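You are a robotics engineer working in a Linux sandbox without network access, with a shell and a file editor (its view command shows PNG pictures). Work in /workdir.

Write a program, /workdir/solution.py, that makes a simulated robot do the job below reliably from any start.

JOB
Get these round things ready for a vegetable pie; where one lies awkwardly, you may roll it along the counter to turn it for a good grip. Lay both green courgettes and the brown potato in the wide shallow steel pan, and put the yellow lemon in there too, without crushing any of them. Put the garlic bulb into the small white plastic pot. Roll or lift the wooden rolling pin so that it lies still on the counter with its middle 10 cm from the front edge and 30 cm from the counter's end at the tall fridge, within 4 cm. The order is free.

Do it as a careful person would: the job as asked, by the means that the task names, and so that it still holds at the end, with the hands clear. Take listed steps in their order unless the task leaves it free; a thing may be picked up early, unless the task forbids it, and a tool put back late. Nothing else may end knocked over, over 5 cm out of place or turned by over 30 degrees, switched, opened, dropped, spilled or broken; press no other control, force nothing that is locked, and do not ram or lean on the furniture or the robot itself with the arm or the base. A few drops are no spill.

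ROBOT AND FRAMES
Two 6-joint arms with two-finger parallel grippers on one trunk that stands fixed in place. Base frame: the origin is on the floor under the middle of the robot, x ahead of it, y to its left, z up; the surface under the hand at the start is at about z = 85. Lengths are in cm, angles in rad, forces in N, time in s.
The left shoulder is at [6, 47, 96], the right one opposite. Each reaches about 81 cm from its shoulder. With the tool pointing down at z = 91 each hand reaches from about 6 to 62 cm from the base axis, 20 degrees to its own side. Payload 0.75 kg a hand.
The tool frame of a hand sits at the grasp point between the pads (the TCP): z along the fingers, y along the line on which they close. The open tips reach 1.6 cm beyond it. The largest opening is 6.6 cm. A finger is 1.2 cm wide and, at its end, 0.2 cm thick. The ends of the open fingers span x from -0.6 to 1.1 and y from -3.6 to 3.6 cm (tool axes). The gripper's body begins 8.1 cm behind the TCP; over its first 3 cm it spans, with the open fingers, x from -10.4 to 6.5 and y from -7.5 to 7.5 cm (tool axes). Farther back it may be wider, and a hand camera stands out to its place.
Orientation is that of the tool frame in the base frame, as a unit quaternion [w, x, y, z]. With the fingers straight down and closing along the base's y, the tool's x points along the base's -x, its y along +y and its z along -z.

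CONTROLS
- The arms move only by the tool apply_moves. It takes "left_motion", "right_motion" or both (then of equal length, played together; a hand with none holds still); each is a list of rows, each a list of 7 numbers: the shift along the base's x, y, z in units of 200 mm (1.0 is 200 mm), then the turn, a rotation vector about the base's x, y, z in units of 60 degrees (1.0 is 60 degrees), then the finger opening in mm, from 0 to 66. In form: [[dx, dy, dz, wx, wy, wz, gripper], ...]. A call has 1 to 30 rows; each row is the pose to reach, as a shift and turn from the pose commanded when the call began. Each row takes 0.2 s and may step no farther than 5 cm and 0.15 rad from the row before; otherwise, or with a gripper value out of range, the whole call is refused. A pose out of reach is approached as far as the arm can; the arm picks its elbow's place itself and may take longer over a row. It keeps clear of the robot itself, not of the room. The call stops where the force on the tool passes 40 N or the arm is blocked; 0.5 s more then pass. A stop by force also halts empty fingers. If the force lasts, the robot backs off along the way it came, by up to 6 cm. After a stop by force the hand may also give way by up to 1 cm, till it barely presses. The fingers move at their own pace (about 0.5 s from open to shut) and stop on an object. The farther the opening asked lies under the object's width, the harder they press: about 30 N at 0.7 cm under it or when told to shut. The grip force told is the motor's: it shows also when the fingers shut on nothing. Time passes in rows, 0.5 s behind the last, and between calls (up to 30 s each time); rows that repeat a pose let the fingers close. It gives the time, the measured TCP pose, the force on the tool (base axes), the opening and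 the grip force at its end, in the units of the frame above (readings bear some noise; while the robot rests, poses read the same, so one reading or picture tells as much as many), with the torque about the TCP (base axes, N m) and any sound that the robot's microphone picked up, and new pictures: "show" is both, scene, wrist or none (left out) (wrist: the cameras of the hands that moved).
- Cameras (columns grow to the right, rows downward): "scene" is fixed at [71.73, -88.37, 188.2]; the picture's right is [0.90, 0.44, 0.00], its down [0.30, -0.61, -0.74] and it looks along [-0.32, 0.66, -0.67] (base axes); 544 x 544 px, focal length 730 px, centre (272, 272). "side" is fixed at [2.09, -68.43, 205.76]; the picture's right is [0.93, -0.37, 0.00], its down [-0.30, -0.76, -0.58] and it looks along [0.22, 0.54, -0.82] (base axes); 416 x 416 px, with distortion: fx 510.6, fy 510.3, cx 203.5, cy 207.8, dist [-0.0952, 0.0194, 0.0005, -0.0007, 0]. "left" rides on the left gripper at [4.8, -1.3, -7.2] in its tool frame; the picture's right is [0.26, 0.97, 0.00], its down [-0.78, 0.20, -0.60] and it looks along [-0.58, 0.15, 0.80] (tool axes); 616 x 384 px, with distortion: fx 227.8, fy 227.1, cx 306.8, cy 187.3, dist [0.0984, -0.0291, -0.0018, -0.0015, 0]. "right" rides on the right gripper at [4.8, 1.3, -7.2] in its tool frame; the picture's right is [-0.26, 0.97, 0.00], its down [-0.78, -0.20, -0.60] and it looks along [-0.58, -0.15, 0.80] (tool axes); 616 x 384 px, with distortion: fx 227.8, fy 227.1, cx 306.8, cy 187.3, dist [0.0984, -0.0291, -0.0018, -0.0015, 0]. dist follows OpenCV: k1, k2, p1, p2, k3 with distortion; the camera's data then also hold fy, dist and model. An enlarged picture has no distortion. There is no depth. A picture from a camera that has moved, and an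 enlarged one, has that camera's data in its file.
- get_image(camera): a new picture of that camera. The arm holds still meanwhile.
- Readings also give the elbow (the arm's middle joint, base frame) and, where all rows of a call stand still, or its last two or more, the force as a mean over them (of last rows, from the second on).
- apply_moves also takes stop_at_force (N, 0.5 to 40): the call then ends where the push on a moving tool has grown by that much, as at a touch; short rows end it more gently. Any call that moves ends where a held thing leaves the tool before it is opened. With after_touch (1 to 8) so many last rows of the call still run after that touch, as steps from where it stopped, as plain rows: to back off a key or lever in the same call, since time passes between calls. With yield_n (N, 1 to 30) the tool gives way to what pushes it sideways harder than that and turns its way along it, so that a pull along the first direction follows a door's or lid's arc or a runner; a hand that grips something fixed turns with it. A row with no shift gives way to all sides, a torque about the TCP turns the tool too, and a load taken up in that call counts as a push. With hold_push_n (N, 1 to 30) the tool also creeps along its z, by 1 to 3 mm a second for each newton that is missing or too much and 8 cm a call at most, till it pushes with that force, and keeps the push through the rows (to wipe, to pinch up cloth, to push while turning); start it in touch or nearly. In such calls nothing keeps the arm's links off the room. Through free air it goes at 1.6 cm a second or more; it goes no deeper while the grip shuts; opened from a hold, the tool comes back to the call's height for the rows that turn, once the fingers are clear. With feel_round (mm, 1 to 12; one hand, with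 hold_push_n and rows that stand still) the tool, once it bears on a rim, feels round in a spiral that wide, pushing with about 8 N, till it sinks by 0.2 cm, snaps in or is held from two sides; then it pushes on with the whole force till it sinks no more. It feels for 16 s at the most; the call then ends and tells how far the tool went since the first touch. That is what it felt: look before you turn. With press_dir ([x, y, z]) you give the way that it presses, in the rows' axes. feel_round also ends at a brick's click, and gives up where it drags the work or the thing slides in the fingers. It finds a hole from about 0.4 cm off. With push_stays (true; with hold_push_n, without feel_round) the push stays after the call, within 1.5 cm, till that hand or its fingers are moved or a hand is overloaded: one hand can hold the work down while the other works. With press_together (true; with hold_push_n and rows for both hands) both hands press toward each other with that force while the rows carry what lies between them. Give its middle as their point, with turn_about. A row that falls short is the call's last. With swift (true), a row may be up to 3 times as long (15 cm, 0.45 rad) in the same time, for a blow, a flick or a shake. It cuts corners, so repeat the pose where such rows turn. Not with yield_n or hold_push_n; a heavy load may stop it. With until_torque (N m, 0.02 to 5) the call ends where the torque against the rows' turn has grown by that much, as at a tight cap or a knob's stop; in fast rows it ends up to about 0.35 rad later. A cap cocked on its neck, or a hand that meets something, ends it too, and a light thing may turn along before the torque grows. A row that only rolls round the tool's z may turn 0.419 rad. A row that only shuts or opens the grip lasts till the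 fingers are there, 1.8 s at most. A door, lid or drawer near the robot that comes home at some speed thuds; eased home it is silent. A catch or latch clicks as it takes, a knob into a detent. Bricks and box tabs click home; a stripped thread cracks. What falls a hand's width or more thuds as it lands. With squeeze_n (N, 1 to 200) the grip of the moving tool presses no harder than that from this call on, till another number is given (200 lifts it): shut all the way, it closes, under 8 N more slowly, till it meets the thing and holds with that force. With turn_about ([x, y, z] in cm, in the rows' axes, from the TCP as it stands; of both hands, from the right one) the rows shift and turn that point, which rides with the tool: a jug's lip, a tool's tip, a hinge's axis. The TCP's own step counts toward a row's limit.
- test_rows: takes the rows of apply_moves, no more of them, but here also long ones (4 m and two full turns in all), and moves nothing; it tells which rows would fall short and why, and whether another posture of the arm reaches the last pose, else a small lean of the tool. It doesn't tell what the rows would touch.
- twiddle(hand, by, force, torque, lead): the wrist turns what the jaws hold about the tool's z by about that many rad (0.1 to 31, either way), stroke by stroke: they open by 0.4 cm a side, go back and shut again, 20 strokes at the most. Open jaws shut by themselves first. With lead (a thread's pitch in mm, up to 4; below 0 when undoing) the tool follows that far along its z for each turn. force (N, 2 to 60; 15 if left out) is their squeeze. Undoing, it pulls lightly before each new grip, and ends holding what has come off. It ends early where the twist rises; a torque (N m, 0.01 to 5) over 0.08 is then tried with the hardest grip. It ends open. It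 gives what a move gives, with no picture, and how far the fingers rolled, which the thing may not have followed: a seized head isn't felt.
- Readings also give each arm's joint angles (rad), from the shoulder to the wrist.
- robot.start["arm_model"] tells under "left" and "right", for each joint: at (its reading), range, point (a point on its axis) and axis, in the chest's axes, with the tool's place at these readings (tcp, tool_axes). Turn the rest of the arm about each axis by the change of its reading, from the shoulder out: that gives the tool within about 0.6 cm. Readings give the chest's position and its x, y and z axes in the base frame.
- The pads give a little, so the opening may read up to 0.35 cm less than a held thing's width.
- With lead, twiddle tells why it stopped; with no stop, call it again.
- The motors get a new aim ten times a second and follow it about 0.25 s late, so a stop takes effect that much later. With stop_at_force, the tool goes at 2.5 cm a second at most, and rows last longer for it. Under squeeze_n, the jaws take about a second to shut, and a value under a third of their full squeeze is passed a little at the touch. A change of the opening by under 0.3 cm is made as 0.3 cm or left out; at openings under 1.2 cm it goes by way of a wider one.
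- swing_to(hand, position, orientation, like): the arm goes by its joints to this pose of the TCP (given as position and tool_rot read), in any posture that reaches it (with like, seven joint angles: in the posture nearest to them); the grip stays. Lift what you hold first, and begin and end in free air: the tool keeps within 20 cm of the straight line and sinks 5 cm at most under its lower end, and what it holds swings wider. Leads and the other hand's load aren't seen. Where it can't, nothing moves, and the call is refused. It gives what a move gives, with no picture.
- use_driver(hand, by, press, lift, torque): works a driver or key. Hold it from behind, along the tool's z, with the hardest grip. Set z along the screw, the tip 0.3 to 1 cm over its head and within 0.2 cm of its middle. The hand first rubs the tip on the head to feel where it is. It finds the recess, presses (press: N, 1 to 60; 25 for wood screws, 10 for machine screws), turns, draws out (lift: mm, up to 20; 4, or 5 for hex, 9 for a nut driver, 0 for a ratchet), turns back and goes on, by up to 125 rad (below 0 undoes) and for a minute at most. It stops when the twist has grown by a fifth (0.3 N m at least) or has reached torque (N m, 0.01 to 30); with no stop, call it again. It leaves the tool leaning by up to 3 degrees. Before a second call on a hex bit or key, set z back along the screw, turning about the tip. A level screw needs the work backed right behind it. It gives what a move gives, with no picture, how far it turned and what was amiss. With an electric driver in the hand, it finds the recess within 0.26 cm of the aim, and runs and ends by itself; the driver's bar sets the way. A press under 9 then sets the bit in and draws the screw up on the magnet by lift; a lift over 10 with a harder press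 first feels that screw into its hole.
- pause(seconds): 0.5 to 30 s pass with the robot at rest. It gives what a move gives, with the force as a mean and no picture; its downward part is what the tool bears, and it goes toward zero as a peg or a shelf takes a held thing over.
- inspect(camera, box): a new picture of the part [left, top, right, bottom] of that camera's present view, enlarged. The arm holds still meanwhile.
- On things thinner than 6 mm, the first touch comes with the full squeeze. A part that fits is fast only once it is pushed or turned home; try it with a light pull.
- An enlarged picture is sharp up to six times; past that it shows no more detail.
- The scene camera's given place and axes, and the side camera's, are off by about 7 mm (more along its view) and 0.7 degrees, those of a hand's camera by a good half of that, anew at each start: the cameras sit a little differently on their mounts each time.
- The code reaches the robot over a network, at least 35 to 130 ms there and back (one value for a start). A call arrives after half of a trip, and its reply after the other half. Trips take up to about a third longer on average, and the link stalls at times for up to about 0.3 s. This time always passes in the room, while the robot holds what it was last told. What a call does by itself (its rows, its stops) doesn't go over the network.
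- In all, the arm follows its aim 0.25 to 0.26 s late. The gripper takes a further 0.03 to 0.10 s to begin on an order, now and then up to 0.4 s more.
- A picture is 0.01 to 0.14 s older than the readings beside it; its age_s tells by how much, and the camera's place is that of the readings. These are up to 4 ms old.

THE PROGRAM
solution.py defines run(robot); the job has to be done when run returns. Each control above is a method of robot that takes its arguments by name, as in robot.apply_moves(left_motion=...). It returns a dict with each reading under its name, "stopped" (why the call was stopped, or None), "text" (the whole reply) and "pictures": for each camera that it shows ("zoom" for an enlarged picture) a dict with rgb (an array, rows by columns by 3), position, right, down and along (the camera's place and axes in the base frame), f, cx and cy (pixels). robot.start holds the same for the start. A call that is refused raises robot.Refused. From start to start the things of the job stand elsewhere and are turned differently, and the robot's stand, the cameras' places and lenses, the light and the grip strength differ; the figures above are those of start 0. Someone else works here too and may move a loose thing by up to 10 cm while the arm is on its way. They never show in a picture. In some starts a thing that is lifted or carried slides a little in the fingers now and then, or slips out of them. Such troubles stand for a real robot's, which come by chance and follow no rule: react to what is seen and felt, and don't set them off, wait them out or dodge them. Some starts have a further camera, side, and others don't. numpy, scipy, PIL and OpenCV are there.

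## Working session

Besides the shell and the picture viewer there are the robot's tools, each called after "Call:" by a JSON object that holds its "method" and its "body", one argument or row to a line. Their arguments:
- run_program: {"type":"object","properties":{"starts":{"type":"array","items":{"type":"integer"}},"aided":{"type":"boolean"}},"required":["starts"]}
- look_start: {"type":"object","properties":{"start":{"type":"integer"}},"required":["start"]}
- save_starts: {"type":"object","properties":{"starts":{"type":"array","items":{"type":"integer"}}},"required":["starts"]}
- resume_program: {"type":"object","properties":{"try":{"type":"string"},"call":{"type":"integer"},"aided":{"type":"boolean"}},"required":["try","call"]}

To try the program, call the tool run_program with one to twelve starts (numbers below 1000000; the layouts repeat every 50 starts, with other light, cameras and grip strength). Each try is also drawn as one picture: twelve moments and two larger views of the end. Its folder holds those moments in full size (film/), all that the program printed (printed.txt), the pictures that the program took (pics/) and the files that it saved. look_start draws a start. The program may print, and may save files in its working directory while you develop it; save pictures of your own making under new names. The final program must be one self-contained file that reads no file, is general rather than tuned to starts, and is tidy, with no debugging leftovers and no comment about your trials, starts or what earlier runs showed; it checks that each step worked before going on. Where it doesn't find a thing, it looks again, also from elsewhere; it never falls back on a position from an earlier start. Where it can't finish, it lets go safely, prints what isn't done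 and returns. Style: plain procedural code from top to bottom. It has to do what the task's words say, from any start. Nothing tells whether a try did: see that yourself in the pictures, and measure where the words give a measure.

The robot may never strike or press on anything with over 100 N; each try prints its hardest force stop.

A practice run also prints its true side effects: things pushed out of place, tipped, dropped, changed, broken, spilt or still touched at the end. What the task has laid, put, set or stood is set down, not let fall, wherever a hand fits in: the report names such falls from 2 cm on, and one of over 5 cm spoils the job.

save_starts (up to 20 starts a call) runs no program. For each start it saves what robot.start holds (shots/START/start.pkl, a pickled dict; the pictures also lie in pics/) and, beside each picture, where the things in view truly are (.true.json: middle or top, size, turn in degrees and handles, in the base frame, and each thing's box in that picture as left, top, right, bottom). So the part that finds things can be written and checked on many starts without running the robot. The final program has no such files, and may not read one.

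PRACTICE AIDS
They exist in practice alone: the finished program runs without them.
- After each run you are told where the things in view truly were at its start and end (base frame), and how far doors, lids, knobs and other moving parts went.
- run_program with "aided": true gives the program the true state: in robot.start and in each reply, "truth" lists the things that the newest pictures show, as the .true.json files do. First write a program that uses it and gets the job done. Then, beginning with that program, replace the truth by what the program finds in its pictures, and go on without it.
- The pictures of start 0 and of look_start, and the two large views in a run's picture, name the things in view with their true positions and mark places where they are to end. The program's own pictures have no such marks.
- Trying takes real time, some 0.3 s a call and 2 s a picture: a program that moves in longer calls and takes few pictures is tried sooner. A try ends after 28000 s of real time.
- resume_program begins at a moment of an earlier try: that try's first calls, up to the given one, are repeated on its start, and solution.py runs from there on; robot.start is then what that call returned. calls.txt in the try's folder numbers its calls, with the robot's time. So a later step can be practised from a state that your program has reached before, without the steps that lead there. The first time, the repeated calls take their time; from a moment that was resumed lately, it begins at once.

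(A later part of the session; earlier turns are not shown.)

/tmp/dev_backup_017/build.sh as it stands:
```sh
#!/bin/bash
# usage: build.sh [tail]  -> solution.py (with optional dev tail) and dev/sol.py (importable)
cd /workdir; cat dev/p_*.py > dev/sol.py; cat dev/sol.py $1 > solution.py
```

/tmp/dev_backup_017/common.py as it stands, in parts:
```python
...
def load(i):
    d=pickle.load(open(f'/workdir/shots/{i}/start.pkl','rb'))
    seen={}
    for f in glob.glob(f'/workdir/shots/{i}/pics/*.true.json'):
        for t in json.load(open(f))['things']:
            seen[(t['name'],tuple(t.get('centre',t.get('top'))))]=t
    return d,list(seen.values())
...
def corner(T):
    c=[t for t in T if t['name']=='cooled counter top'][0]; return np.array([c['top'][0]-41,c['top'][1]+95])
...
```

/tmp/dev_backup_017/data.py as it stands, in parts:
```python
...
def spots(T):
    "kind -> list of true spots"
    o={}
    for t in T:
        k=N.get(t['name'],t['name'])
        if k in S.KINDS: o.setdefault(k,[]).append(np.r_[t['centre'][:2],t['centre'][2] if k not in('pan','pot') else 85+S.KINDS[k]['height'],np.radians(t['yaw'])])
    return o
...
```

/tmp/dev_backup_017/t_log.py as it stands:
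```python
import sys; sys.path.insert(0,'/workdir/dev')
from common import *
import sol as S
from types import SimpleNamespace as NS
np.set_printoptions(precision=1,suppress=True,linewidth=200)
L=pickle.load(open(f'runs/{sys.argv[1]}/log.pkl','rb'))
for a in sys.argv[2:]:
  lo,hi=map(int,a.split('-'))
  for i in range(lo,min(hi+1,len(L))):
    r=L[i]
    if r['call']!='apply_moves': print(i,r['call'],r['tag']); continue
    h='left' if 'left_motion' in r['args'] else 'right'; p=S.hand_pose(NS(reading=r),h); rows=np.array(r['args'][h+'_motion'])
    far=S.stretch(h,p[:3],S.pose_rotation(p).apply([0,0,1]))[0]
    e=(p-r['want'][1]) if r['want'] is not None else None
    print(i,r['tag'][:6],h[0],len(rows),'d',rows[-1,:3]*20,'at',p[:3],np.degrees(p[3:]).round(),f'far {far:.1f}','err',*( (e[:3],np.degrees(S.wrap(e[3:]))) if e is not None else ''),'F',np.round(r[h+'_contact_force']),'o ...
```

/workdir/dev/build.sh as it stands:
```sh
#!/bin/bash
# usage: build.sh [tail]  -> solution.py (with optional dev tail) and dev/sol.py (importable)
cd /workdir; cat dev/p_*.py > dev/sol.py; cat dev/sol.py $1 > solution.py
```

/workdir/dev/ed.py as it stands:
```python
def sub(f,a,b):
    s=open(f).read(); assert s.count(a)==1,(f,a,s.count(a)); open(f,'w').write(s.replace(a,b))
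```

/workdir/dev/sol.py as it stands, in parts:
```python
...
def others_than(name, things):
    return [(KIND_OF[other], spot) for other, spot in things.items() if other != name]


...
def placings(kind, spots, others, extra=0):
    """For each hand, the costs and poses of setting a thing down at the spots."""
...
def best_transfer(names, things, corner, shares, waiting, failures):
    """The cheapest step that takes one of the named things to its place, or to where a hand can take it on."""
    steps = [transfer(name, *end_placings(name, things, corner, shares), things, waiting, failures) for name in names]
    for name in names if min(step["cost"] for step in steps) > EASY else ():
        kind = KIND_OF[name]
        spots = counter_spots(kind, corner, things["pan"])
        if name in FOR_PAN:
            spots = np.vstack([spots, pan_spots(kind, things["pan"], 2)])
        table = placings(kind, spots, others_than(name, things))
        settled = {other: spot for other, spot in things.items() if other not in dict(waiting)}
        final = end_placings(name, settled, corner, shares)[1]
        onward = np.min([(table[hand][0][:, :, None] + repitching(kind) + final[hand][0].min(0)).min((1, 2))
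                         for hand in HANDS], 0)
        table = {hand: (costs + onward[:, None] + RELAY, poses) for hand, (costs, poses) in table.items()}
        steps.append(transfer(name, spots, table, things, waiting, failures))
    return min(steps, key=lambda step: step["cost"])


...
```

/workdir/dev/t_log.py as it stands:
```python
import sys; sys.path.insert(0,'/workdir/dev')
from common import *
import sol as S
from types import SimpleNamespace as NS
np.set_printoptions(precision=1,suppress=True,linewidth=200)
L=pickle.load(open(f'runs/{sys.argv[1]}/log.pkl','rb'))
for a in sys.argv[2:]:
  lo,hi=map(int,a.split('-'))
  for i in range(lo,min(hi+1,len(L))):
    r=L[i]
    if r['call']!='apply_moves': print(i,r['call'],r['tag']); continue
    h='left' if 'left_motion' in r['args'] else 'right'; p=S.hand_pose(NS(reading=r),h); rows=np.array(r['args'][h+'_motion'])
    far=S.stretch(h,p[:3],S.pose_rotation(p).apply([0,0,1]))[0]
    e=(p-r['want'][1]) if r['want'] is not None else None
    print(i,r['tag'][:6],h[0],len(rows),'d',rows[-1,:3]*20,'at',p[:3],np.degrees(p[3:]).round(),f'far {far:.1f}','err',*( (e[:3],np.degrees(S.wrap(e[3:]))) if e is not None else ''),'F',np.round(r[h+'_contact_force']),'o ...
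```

```bash
cd /workdir/dev; python3 - <<'E'
from ed import sub
sub('p_3_plan.py','''        table = placings(kind, spots, others_than(name, things))
        settled''','''        near_edge = np.maximum(corner[0] + 10 - spots[:, 0], 0)
        table = placings(kind, spots, others_than(name, things), near_edge / 4)
        settled''')
E
cd /workdir; dev/build.sh dev/tail_log.py; awk 'length>120' dev/sol.py | head; export OMP_NUM_THREADS=1; (python3 dev/t_plan2.py 0 8 13 22 10 > /tmp/a.txt &  python3 dev/t_plan2.py 25 29 31 4 9 > /tmp/b.txt; wait); cat /tmp/a.txt /tmp/b.txt | cut -c1-240
```

```text
0 gar:l0.2 pot:l0.2 sec:l1.8 lem:r2.1 fir*:r5.8 fir:l3.0 (47/0/0 35/0/0 @10,25,90) rol:l0.0 
8 gar:l0.1 pot:l0.9 lem:r3.2 fir:r3.8 (53/0/-12 52/0/-12 @10,-2,90) rol*:r3.9 sec:l3.4[f2.1] (53/10/-12 39/0/-12 @10,20,90) rol:l1.1 
13 lem:r0.5 fir:r2.0 pot:r2.1 gar:l3.0 sec*:l6.9 sec:r4.8 (30/0/-12 53/0/-12 @10,0,90) rol*:r3.2 (53/0/-12 39/0/-12 @10,20,90) rol:l0.6 
22 gar:l0.1 pot:l0.1 sec:l0.9 lem*:r3.5 lem:l1.2 fir*:r4.9 fir:l2.5[f2.3] (39/0/0 35/0/0 @10,25,90) rol:l0.1 
10 gar:l0.0 pot:l2.1 sec:l9.4[f2.2][t4.1] lem:r11.4 fir*:r16.4[F2.4] fir:l13.0[f2.2] (51/0/0 45/0/0 @10,20,90) rol:l0.1 
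25 gar:l0.0 lem:r2.2 fir:r3.0 pot:l4.1 (48/0/0 46/0/0 @8,-12,120) rol*:r8.3 sec*:l6.7 sec:r4.7 (54/0/-37 36/0/-37 @10,15,90) rol:l3.1 
29 gar:l0.1 lem:r0.1 fir:r1.9[t3.4] pot:l2.9 (52/10/-30 36/0/-30 @8,24,60) rol*:l10.5 sec*:l7.3 sec:r2.1 (37/0/0 41/0/0 @10,20,90) rol:l0.0 
31 lem:r0.2 fir:r2.1 pot:l2.1 gar:l2.6 (53/10/-22 37/0/-22 @9,26,56) rol:l8.4 sec*:l8.9 fir:r4.9 sec:r2.8 
4 gar:l1.0 pot:l1.2 sec:l3.2 lem*:r6.5 lem:l4.5[f2.8] (44/0/-12 39/0/-12 @10,25,96) rol:l1.2 fir*:r9.1 fir:l5.6 
9 gar:l0.2 lem:r3.3 pot:l3.9 fir:r5.4 sec*:l8.3 sec:r6.2[f2.2] (54/0/-22 37/0/-22 @10,20,90) rol:l1.5 
```

Call:
{"method": "run_program", "body": {
  "starts": [552,564,569,561,581,575,563,579,560,572]
}}

```text
start 552: the program ran to its end; ended at 332 s after 184 calls; force stops 0; side effects: none; picture: runs/030_start552/film.png
truly, at the start (base frame, cm): courgette middle [43.1, -43.9, 87.1], turned -95.0 degrees; wide steel pan middle [55.0, -8.3, 88.2], turned -9.0 degrees; courgette middle [42.4, 16.1, 87.1], turned -174.0 degrees; unpeeled potato middle [26.3, 14.6, 87.4], turned 22.0 degrees; garlic middle [46.4, 32.6, 87.1], turned -85.0 degrees; deli pot middle [62.0, 25.2, 88.1], turned -47.0 degrees; lemon middle [32.2, -39.8, 87.6], turned -13.0 degrees; rolling pin middle [27.7, -13.6, 87.6], turned 93.0 degrees; cooled counter top top [61.0, -40.0, 85.0], turned -90.0 degrees
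truly, at the end (base frame, cm): courgette middle [62.1, -10.5, 87.5], turned -111.0 degrees; wide steel pan middle [55.0, -8.3, 88.2], turned -9.0 degrees; courgette middle [49.7, -5.7, 87.5], turned 127.0 degrees; unpeeled potato middle [57.1, -5.3, 87.8], turned 67.0 degrees; garlic middle [62.4, 24.8, 87.4], turned -35.0 degrees; deli pot middle [61.3, 24.9, 88.1], turned -56.0 degrees; lemon middle [46.7, -13.1, 88.0], turned 79.0 degrees; rolling pin middle [30.4, 22.9, 87.5], turned 87.0 degrees; cooled counter top top [61.0, -40.0, 85.0], turned -90.0 degrees
PAN@30 lem:r gar:l fir:r sec:l pot:r rol:l All is in place.

start 564: the program ran to its end; ended at 309 s after 174 calls; force stops 0; side effects: none; picture: runs/030_start564/film.png
truly, at the start (base frame, cm): courgette middle [52.1, -32.9, 87.1], turned -4.0 degrees; wide steel pan middle [51.8, -9.5, 88.2], turned -93.0 degrees; courgette middle [52.6, 22.0, 87.1], turned 164.0 degrees; unpeeled potato middle [28.3, 19.6, 87.4], turned 90.0 degrees; garlic middle [38.4, 25.7, 87.1], turned -7.0 degrees; deli pot middle [52.9, 33.8, 88.1], turned 101.0 degrees; lemon middle [39.2, -41.6, 87.6], turned 77.0 degrees; rolling pin middle [32.2, -13.6, 87.6], turned -86.0 degrees; cooled counter top top [66.0, -40.0, 85.0], turned -90.0 degrees
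truly, at the end (base frame, cm): courgette middle [51.0, -9.8, 87.5], turned -2.0 degrees; wide steel pan middle [51.8, -9.4, 88.2], turned -93.0 degrees; courgette middle [52.6, -0.4, 87.1], turned 162.0 degrees; unpeeled potato middle [55.1, -18.4, 87.8], turned 103.0 degrees; garlic middle [53.2, 34.9, 87.5], turned -6.0 degrees; deli pot middle [53.0, 34.3, 88.1], turned 100.0 degrees; lemon middle [44.3, -14.9, 87.9], turned 2.0 degrees; rolling pin middle [34.1, 25.1, 87.5], turned -87.0 degrees; cooled counter top top [66.0, -40.0, 85.0], turned -90.0 degrees
truly, parts that move: top cold drawer slides from 0 (shut) to 460 (open) mm: 0 at the start, 0 to 0 on the way, 0 at the end
PAN@30 gar:l lem:r fir:r pot:r sec:l rol:l All is in place.

start 569: the program ran to its end; ended at 349 s after 193 calls; force stops 0; side effects: none; picture: runs/030_start569/film.png
truly, at the start (base frame, cm): courgette middle [40.3, -47.3, 87.1], turned -114.0 degrees; wide steel pan middle [55.0, -15.3, 88.2], turned -97.0 degrees; courgette middle [43.0, 9.8, 87.1], turned 0.0 degrees; unpeeled potato middle [26.3, 22.2, 87.4], turned -33.0 degrees; garlic middle [35.9, 26.5, 87.1], turned 80.0 degrees; deli pot middle [49.0, 21.3, 88.1], turned -16.0 degrees; lemon middle [28.1, -54.9, 87.6], turned -162.0 degrees; rolling pin middle [27.0, -15.7, 87.6], turned -95.0 degrees; cooled counter top top [61.0, -40.0, 85.0], turned -90.0 degrees; mince portion middle [56.0, -48.0, 88.9], turned -174.0 degrees; mince portion middle [66.0, -48.0, 88.9], turned 175.0 degrees
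truly, at the end (base frame, cm): courgette middle [56.3, -16.2, 87.5], turned 177.0 degrees; wide steel pan middle [55.0, -15.3, 88.2], turned -97.0 degrees; courgette middle [56.3, -6.5, 87.1], turned 11.0 degrees; unpeeled potato middle [58.1, -25.3, 87.8], turned -88.0 degrees; garlic middle [48.2, 21.6, 87.4], turned 16.0 degrees; deli pot middle [48.7, 21.3, 88.1], turned -17.0 degrees; lemon middle [48.9, -22.4, 88.0], turned -154.0 degrees; rolling pin middle [28.9, 25.4, 87.6], turned -88.0 degrees; cooled counter top top [61.0, -40.0, 85.0], turned -90.0 degrees
truly, parts that move: top cold drawer slides from 0 (shut) to 460 (open) mm: 0 at the start, 0 to 0 on the way, 0 at the end
PAN@30 gar:l lem:r fir:r sec:r pot:l pot:r rol:l All is in place.

start 561: the program ran to its end; ended at 377 s after 201 calls; force stops 2, the hardest at 40 N; side effects: none; picture: runs/030_start561/film.png
truly, at the start (base frame, cm): courgette middle [48.8, -34.1, 87.1], turned -10.0 degrees; wide steel pan middle [52.0, -11.1, 88.2], turned 11.0 degrees; courgette middle [45.0, 11.3, 87.1], turned 12.0 degrees; unpeeled potato middle [30.1, 28.2, 87.4], turned -30.0 degrees; garlic middle [44.1, 18.9, 87.1], turned -84.0 degrees; deli pot middle [51.8, 30.6, 88.1], turned -134.0 degrees; lemon middle [38.8, -48.2, 87.6], turned -164.0 degrees; rolling pin middle [29.1, -12.4, 87.6], turned -90.0 degrees; cooled counter top top [66.0, -45.0, 85.0], turned -90.0 degrees
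truly, at the end (base frame, cm): courgette middle [50.6, -11.1, 87.5], turned 87.0 degrees; wide steel pan middle [52.0, -11.1, 88.2], turned 11.0 degrees; courgette middle [56.7, -10.3, 87.1], turned -110.0 degrees; unpeeled potato middle [44.3, -6.9, 87.8], turned -64.0 degrees; garlic middle [51.1, 30.1, 87.4], turned -16.0 degrees; deli pot middle [51.7, 29.9, 88.1], turned -132.0 degrees; lemon middle [43.6, -17.9, 87.9], turned -167.0 degrees; rolling pin middle [33.1, 20.4, 87.5], turned -103.0 degrees; cooled counter top top [66.0, -45.0, 85.0], turned -90.0 degrees
truly, parts that move: top cold drawer slides from 0 (shut) to 460 (open) mm: 0 at the start, 0 to 0 on the way, 0 at the end
PAN@30 gar:l lem:r fir:r pot:l sec:l sec:r STOP 181 stopped in row 11 (left hand):; STOP 182 stopped in row 10 (left hand):; rol:l All is in place.

start 581: the program ran to its end; ended at 454 s after 250 calls; force stops 0; side effects: none; picture: runs/030_start581/film.png
truly, at the start (base frame, cm): courgette middle [41.5, -39.9, 87.1], turned 104.0 degrees; wide steel pan middle [54.4, -6.7, 88.2], turned 175.0 degrees; courgette middle [47.1, 16.6, 87.1], turned 1.0 degrees; unpeeled potato middle [29.2, 19.7, 87.4], turned 143.0 degrees; garlic middle [38.1, 29.8, 87.1], turned 27.0 degrees; deli pot middle [67.5, 19.7, 88.1], turned 91.0 degrees; lemon middle [30.9, -55.4, 87.6], turned -135.0 degrees; rolling pin middle [29.3, -8.7, 87.6], turned 92.0 degrees; cooled counter top top [66.0, -40.0, 85.0], turned -90.0 degrees
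truly, at the end (base frame, cm): courgette middle [60.1, -7.1, 87.1], turned 73.0 degrees; wide steel pan middle [54.4, -6.7, 88.2], turned 175.0 degrees; courgette middle [53.1, -6.6, 87.1], turned -108.0 degrees; unpeeled potato middle [47.0, -3.0, 87.8], turned 153.0 degrees; garlic middle [67.8, 20.1, 87.4], turned 71.0 degrees; deli pot middle [67.1, 20.3, 88.1], turned 90.0 degrees; lemon middle [44.9, -9.8, 88.0], turned 176.0 degrees; rolling pin middle [35.3, 24.1, 87.6], turned 92.0 degrees; cooled counter top top [66.0, -40.0, 85.0], turned -90.0 degrees
truly, parts that move: top cold drawer slides from 0 (shut) to 460 (open) mm: 0 at the start, 0 to 0 on the way, 0 at the end
PAN@30 lem:r sec:r pot:l gar:l rol:l fir:l sec:r fir:r rol:l All is in place.

start 575: the program ran to its end; ended at 400 s after 226 calls; force stops 0; side effects: none; picture: runs/030_start575/film.png
truly, at the start (base frame, cm): courgette middle [50.6, -36.7, 87.1], turned 60.0 degrees; wide steel pan middle [58.9, -4.3, 88.2], turned -175.0 degrees; courgette middle [37.6, 18.8, 87.1], turned -5.0 degrees; unpeeled potato middle [29.2, 36.6, 87.4], turned -78.0 degrees; garlic middle [37.9, 26.3, 87.1], turned -33.0 degrees; deli pot middle [56.1, 32.5, 88.1], turned 109.0 degrees; lemon middle [39.1, -29.6, 87.6], turned -101.0 degrees; rolling pin middle [29.6, -6.5, 87.6], turned 88.0 degrees; cooled counter top top [66.0, -50.0, 85.0], turned -90.0 degrees
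truly, at the end (base frame, cm): courgette middle [62.0, -7.9, 87.5], turned 39.0 degrees; wide steel pan middle [58.9, -4.3, 88.2], turned -175.0 degrees; courgette middle [58.1, -3.0, 87.1], turned -161.0 degrees; unpeeled potato middle [50.9, 0.6, 87.8], turned -68.0 degrees; garlic middle [55.9, 32.8, 87.5], turned 43.0 degrees; deli pot middle [56.0, 32.5, 88.1], turned 109.0 degrees; lemon middle [49.9, -10.3, 88.0], turned -174.0 degrees; rolling pin middle [34.4, 14.7, 87.5], turned 92.0 degrees; cooled counter top top [66.0, -50.0, 85.0], turned -90.0 degrees
truly, parts that move: top cold drawer slides from 0 (shut) to 460 (open) mm: 0 at the start, 0 to 0 on the way, 0 at the end
PAN@30 SEARCH garlic@35 gar:l lem:r pot:l fir:r rol:r sec:l sec:r rol:l All is in place.

start 563: the program ran to its end; ended at 408 s after 232 calls; force stops 0; side effects: none; picture: runs/030_start563/film.png
truly, at the start (base frame, cm): courgette middle [50.8, -35.0, 87.1], turned 4.0 degrees; wide steel pan middle [59.7, -13.9, 88.2], turned -4.0 degrees; courgette middle [48.9, 13.5, 87.1], turned 171.0 degrees; unpeeled potato middle [28.9, 13.1, 87.4], turned 69.0 degrees; garlic middle [38.3, 26.8, 87.1], turned 76.0 degrees; deli pot middle [66.1, 14.9, 88.1], turned 176.0 degrees; lemon middle [42.7, -47.1, 87.6], turned -102.0 degrees; rolling pin middle [29.1, -27.2, 87.6], turned -89.0 degrees; cooled counter top top [66.0, -45.0, 85.0], turned -90.0 degrees
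truly, at the end (base frame, cm): courgette middle [58.6, -13.8, 87.5], turned 71.0 degrees; wide steel pan middle [59.7, -13.9, 88.2], turned -4.0 degrees; courgette middle [66.6, -15.1, 87.5], turned -124.0 degrees; unpeeled potato middle [53.7, -7.2, 87.8], turned 70.0 degrees; garlic middle [66.5, 14.1, 87.5], turned 125.0 degrees; deli pot middle [66.3, 15.4, 88.1], turned 170.0 degrees; lemon middle [50.7, -16.6, 88.0], turned 176.0 degrees; rolling pin middle [36.9, 19.3, 87.6], turned -87.0 degrees; cooled counter top top [66.0, -45.0, 85.0], turned -90.0 degrees
truly, parts that move: top cold drawer slides from 0 (shut) to 460 (open) mm: 0 at the start, 0 to 0 on the way, 0 at the end
PAN@30 lem:r pot:r gar:l sec:r fir:l fir:r rol:r rol:l All is in place.

start 579: the program ran to its end; ended at 381 s after 218 calls; force stops 0; side effects: none; picture: runs/030_start579/film.png
truly, at the start (base frame, cm): courgette middle [41.2, -36.4, 87.1], turned 164.0 degrees; wide steel pan middle [53.6, -7.5, 88.2], turned 89.0 degrees; courgette middle [47.3, 13.6, 87.1], turned 176.0 degrees; unpeeled potato middle [35.0, 31.0, 87.4], turned 93.0 degrees; garlic middle [42.6, 41.2, 87.1], turned 152.0 degrees; deli pot middle [58.2, 30.8, 88.1], turned 38.0 degrees; lemon middle [39.5, -50.2, 87.6], turned -145.0 degrees; rolling pin middle [31.8, -9.0, 87.6], turned -90.0 degrees; cooled counter top top [66.0, -45.0, 85.0], turned -90.0 degrees
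truly, at the end (base frame, cm): courgette middle [57.6, -11.5, 87.5], turned -122.0 degrees; wide steel pan middle [53.6, -7.5, 88.2], turned 89.0 degrees; courgette middle [53.1, -2.7, 87.1], turned 28.0 degrees; unpeeled potato middle [47.9, 0.3, 87.8], turned -169.0 degrees; garlic middle [58.4, 31.2, 87.4], turned 61.0 degrees; deli pot middle [58.2, 31.3, 88.1], turned 35.0 degrees; lemon middle [48.1, -14.3, 88.0], turned 146.0 degrees; rolling pin middle [33.9, 19.2, 87.6], turned -89.0 degrees; cooled counter top top [66.0, -45.0, 85.0], turned -90.0 degrees
truly, parts that move: top cold drawer slides from 0 (shut) to 460 (open) mm: 0 at the start, 0 to 0 on the way, 0 at the end
PAN@30 gar:l lem:r fir:r pot:l rol:l sec:l sec:r rol:l All is in place.

start 560: the program ran to its end; ended at 425 s after 230 calls; force stops 0; side effects: none; picture: runs/030_start560/film.png
truly, at the start (base frame, cm): courgette middle [63.0, -24.1, 87.1], turned -99.0 degrees; wide steel pan middle [64.3, 5.9, 88.2], turned -91.0 degrees; courgette middle [45.4, 22.5, 87.1], turned 86.0 degrees; unpeeled potato middle [33.4, 42.6, 87.4], turned -26.0 degrees; garlic middle [44.4, 43.5, 87.1], turned 171.0 degrees; deli pot middle [56.3, 39.1, 88.1], turned 167.0 degrees; lemon middle [44.7, -36.4, 87.6], turned 145.0 degrees; rolling pin middle [35.0, 6.5, 87.6], turned -96.0 degrees; cooled counter top top [71.0, -45.0, 85.0], turned -90.0 degrees; wiping cloth middle [45.2, -85.1, 85.0], its own corners [[31.3, -74.4, 85.1], [34.2, -98.2, 85.1], [58.2, -95.5, 85.1], [55.3, -71.8, 85.1]], 100% lying open; mince portion middle [66.0, -63.0, 88.9], turned 67.0 degrees; mince portion middle [66.0, -73.0, 88.9], turned 56.0 degrees; mince portion middle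 [66.0, -53.0, 88.9], turned -174.0 degrees; prep board middle [71.0, -63.0, 85.9], turned -88.0 degrees; mince portion middle [76.0, -63.0, 88.9], turned -101.0 degrees; mince portion middle [76.0, -53.0, 88.9], turned 175.0 degrees
truly, at the end (base frame, cm): courgette middle [64.8, 5.6, 87.1], turned 0.0 degrees; wide steel pan middle [64.4, 5.7, 88.2], turned -92.0 degrees; courgette middle [66.1, 15.1, 87.5], turned -179.0 degrees; unpeeled potato middle [58.5, 10.7, 87.8], turned 8.0 degrees; garlic middle [56.3, 39.5, 87.4], turned 134.0 degrees; deli pot middle [56.2, 39.8, 88.1], turned 171.0 degrees; lemon middle [58.1, -1.8, 88.0], turned 174.0 degrees; rolling pin middle [40.0, 20.3, 87.6], turned -122.0 degrees; cooled counter top top [71.0, -45.0, 85.0], turned -90.0 degrees
truly, parts that move: top cold drawer slides from 0 (shut) to 460 (open) mm: 0 at the start, 0 to 0 on the way, 0 at the end
PAN@30 gar:l pot:l lem:r sec:l fir:r rol:l fir:r fir:l All is in place.

start 572: the program ran to its end; ended at 392 s after 220 calls; force stops 0; side effects: none; picture: runs/030_start572/film.png
truly, at the start (base frame, cm): courgette middle [52.6, -12.0, 87.1], turned 2.0 degrees; wide steel pan middle [53.0, 15.5, 88.2], turned -14.0 degrees; courgette middle [45.6, 41.8, 87.1], turned -178.0 degrees; unpeeled potato middle [28.2, 47.8, 87.4], turned 71.0 degrees; garlic middle [41.6, 48.6, 87.1], turned -16.0 degrees; deli pot middle [52.5, 50.3, 88.1], turned 88.0 degrees; lemon middle [34.5, -22.6, 87.6], turned -25.0 degrees; rolling pin middle [28.0, 16.6, 87.6], turned -90.0 degrees; cooled counter top top [61.0, -40.0, 85.0], turned -90.0 degrees; mince portion middle [56.0, -48.0, 88.9], turned -174.0 degrees; mince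 portion middle [56.0, -58.0, 88.9], turned 67.0 degrees; mince portion middle [56.0, -68.0, 88.9], turned 56.0 degrees; prep board middle [61.0, -58.0, 85.9], turned -88.0 degrees; mince portion middle [66.0, -48.0, 88.9], turned 175.0 degrees
truly, at the end (base frame, cm): courgette middle [58.5, 13.7, 87.5], turned 101.0 degrees; wide steel pan middle [53.0, 15.5, 88.2], turned -14.0 degrees; courgette middle [50.7, 15.0, 87.5], turned 86.0 degrees; unpeeled potato middle [44.4, 21.8, 87.8], turned -10.0 degrees; garlic middle [52.2, 50.9, 87.4], turned -66.0 degrees; deli pot middle [52.2, 50.4, 88.1], turned 86.0 degrees; lemon middle [42.7, 12.7, 88.0], turned 125.0 degrees; rolling pin middle [30.0, 25.5, 87.5], turned -93.0 degrees; cooled counter top top [61.0, -40.0, 85.0], turned -90.0 degrees
PAN@29 gar:l pot:l fir:l lem:r lem:l sec:r sec:l rol:l All is in place.
```

```bash
cd /workdir; export OMP_NUM_THREADS=1; python3 dev/t_log.py 030_start561 176-190 2>&1 | cut -c1-200 | head -20; python3 - <<'E'
import pickle
L=pickle.load(open('/workdir/runs/030_start561/log.pkl','rb'))
for i in (181,182): print(L[i]['stopped'][:300])
E
dev/build.sh; cp solution.py dev/final_v2.py; diff dev/final_v1.py solution.py | head -120
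```

```text
176 get_image 
177  l 4 d [ 0.4 -1.2 -1.7] at [ 28.7 -11.   90.5] [-89.  10. -30.] far 53.1 err [ 0.   0.1 -0. ] [-0.3  0.  -0.1] F [-6. 19.  1.] op 6.21 0.1  
178  l 2 d [ 0.3 -0.9 -1.5] at [ 28.9 -12.   88.9] [-89.  10. -30.] far 53.9 err [-0.  -0.1 -0.1] [ 0.3 -0.2  0.1] F [-8. 21.  2.] op 6.21 0.2  
179  l 2 d [ 0.3 -0.6 -1.1] at [ 29.1 -12.5  87.8] [-89.  10. -30.] far 54.3 err [-0.1  0.1  0. ] [ 0.2 -0.3  0.2] F [-8. 21.  2.] op 6.21 0.0  
180  l 3 d [0. 0. 0.] at [ 29.3 -12.7  87.9] [-89.  10. -30.] far 54.3 err F [-1.  5.  4.] op 4.99 33.4  
181  l 11 d [-0.6  1.6 12.5] at [ 28.7 -11.4  90.5] [-90.   7. -23.] far 55.9 err F [ 2. -6.  2.] op 4.99 33.2 STOP 
182  l 10 d [-0.9  2.3 10.5] at [27.9 -9.5 92.3] [-91.   5. -17.] far 56.7 err F [  4. -11.   1.] op 4.99 32.9 STOP 
183  l 9 d [-0.9  2.3  8.7] at [27.  -7.5 98. ] [-91.   4. -14.] far 57.5 err F [  1.  -3. -13.] op 4.99 32.9  
184  l 22 d [ 7.8 26.4 -0.9] at [35.  18.8 99.8] [-101.   -1.  -30.] far 42.2 err [ 0.5 -1.1 -0.2] [ 0.3 -1.4  0.2] F [ 16. -10.  -5.] op 4.99 32.7  
185  l 1 d [-0.2  0.7 -0.1] at [34.7 19.5 99.7] [-101.   -2.  -30.] far 41.5 err [ 0.2 -0.4 -0.3] [ 0.2 -1.6 -0.4] F [ 16. -11.  -5.] op 4.99 32.6  
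186 get_image 
187  l 7 d [-0.2  0.4 -4.9] at [34.3 20.1 96.2] [-102.    1.  -31.] far 38.6 err [-0.3  0.3  1.4] [-0.6  1.3 -0.5] F [ 3. -2.  2.] op 4.99 33.4  
188  l 2 d [ 0.3 -0.3 -1.4] at [34.5 19.9 95. ] [-101.    1.  -30.] far 38.4 err [-0.   0.1  0.1] [ 0.3  0.6 -0.2] F [-0.  1.  1.] op 4.99 33.2  
189  l 4 d [ 0.  -0.1 -2.6] at [34.6 19.8 92.3] [-101.   -0.  -30.] far 37.7 err [ 0.  -0.  -0.1] [ 0.2 -0.2 -0.2] F [-2.  3.  0.] op 4.99 33.2  
190  l 2 d [-0.   0.  -1.7] at [34.5 19.9 90.7] [-102.   -0.  -30.] far 37.1 err [-0.   0.1  0.1] [-0.1 -0.3  0.1] F [2. 0. 3.] op 4.99 33.4  
stopped in row 11 (left hand): the force on the tool passed its limit at 40 N (the readings are from after the stop); the commanded pose is now the measured one
stopped in row 10 (left hand): the force on the tool passed its limit at 40 N (the readings are from after the stop); the commanded pose is now the measured one
33a34
> BERTH = 5.0                   # room to leave for the fingers, and round the rolling pin, which rolls far at a touch
561a563
>         cost += (kind == "rolling pin") * np.maximum(0.6 * BERTH - gap, 0)
581c583
<     The rolling pin, being heavy, counts as a centimetre farther out."""
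---
>     The rolling pin, being heavy, counts as some centimetres farther out."""
589c591
<     cost = (strain(far + (kind == "rolling pin"), bend) + 2 * raised ** 2
---
>     cost = (strain(far + 3.8 * (kind == "rolling pin"), bend) + 2 * raised ** 2
748a751,756
> def intrusion(kind, spots, other, other_spot, pan, room=BERTH):
>     """How far a thing at each of the spots reaches into the room round another; 0 for spots in a vessel."""
>     on_counter = (pan_distance(pan, spots) > 0) & (spots[..., 2] < POT_RIM - 1)
>     return on_counter * np.maximum(room - gap_between(kind, spots, other, other_spot), 0)
> 
> 
750,751c758,761
<     """The cheapest way to take a thing to one of the spots in one go, leaving room round the waiting things."""
<     kind = KIND_OF[name]
---
>     """The cheapest way to take a thing to one of the spots in one go.
> 
>     It leaves room round the rolling pin, and round the waiting (name, spot) things that are yet to be taken up."""
>     kind, pan, pin = KIND_OF[name], things["pan"], things.get("rolling pin")
754,757c764,767
<     for other in waiting:
<         if other != name and name != "garlic":
<             gap = gap_between(kind, spots, KIND_OF[other], things[other])
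<             costs = costs + 1.5 * np.maximum(4 - gap, 0) * (pan_distance(things["pan"], spots) > 0)
---
>     costs += sum(1.5 * intrusion(kind, spots, KIND_OF[other], spot, pan) for other, spot in waiting if other != name)
>     if kind != "rolling pin" and pin is not None:
>         costs += 4 * intrusion(kind, things[name], "rolling pin", pin, pan, BERTH / 2)
>         costs += 1.5 * intrusion(kind, spots, "rolling pin", pin, pan)
771,772c781,783
<         table = placings(kind, spots, others_than(name, things))
<         settled = {other: spot for other, spot in things.items() if other not in waiting}
---
>         near_edge = np.maximum(corner[0] + 10 - spots[:, 0], 0)
>         table = placings(kind, spots, others_than(name, things), near_edge / 4)
>         settled = {other: spot for other, spot in things.items() if other not in dict(waiting)}
785,787c796,799
<     waiting = [name for name in names if name != "rolling pin" and
<                (name not in done or not np.array_equal(shares.get(name, things[name]), things[name]))]
<     if not waiting:
---
>     due = [name for name in names if name != "rolling pin" and
>            (name not in done or not np.array_equal(shares.get(name, things[name]), things[name]))]
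>     waiting = [(name, things[name]) for name in due]
>     if not due:
791c803
<     step = best_transfer(waiting, things, corner, shares, waiting, failures)
---
>     step = best_transfer(due, things, corner, shares, waiting, failures)
794c806,808
<         if best_transfer(waiting, without_pin, corner, shares, waiting, failures)["cost"] < step["cost"] - 2:
---
>         unhindered = best_transfer(due, without_pin, corner, shares, waiting, failures)
>         if unhindered["cost"] < step["cost"] - 2:
>             waiting.append((unhindered["name"], unhindered["spot"]))
```

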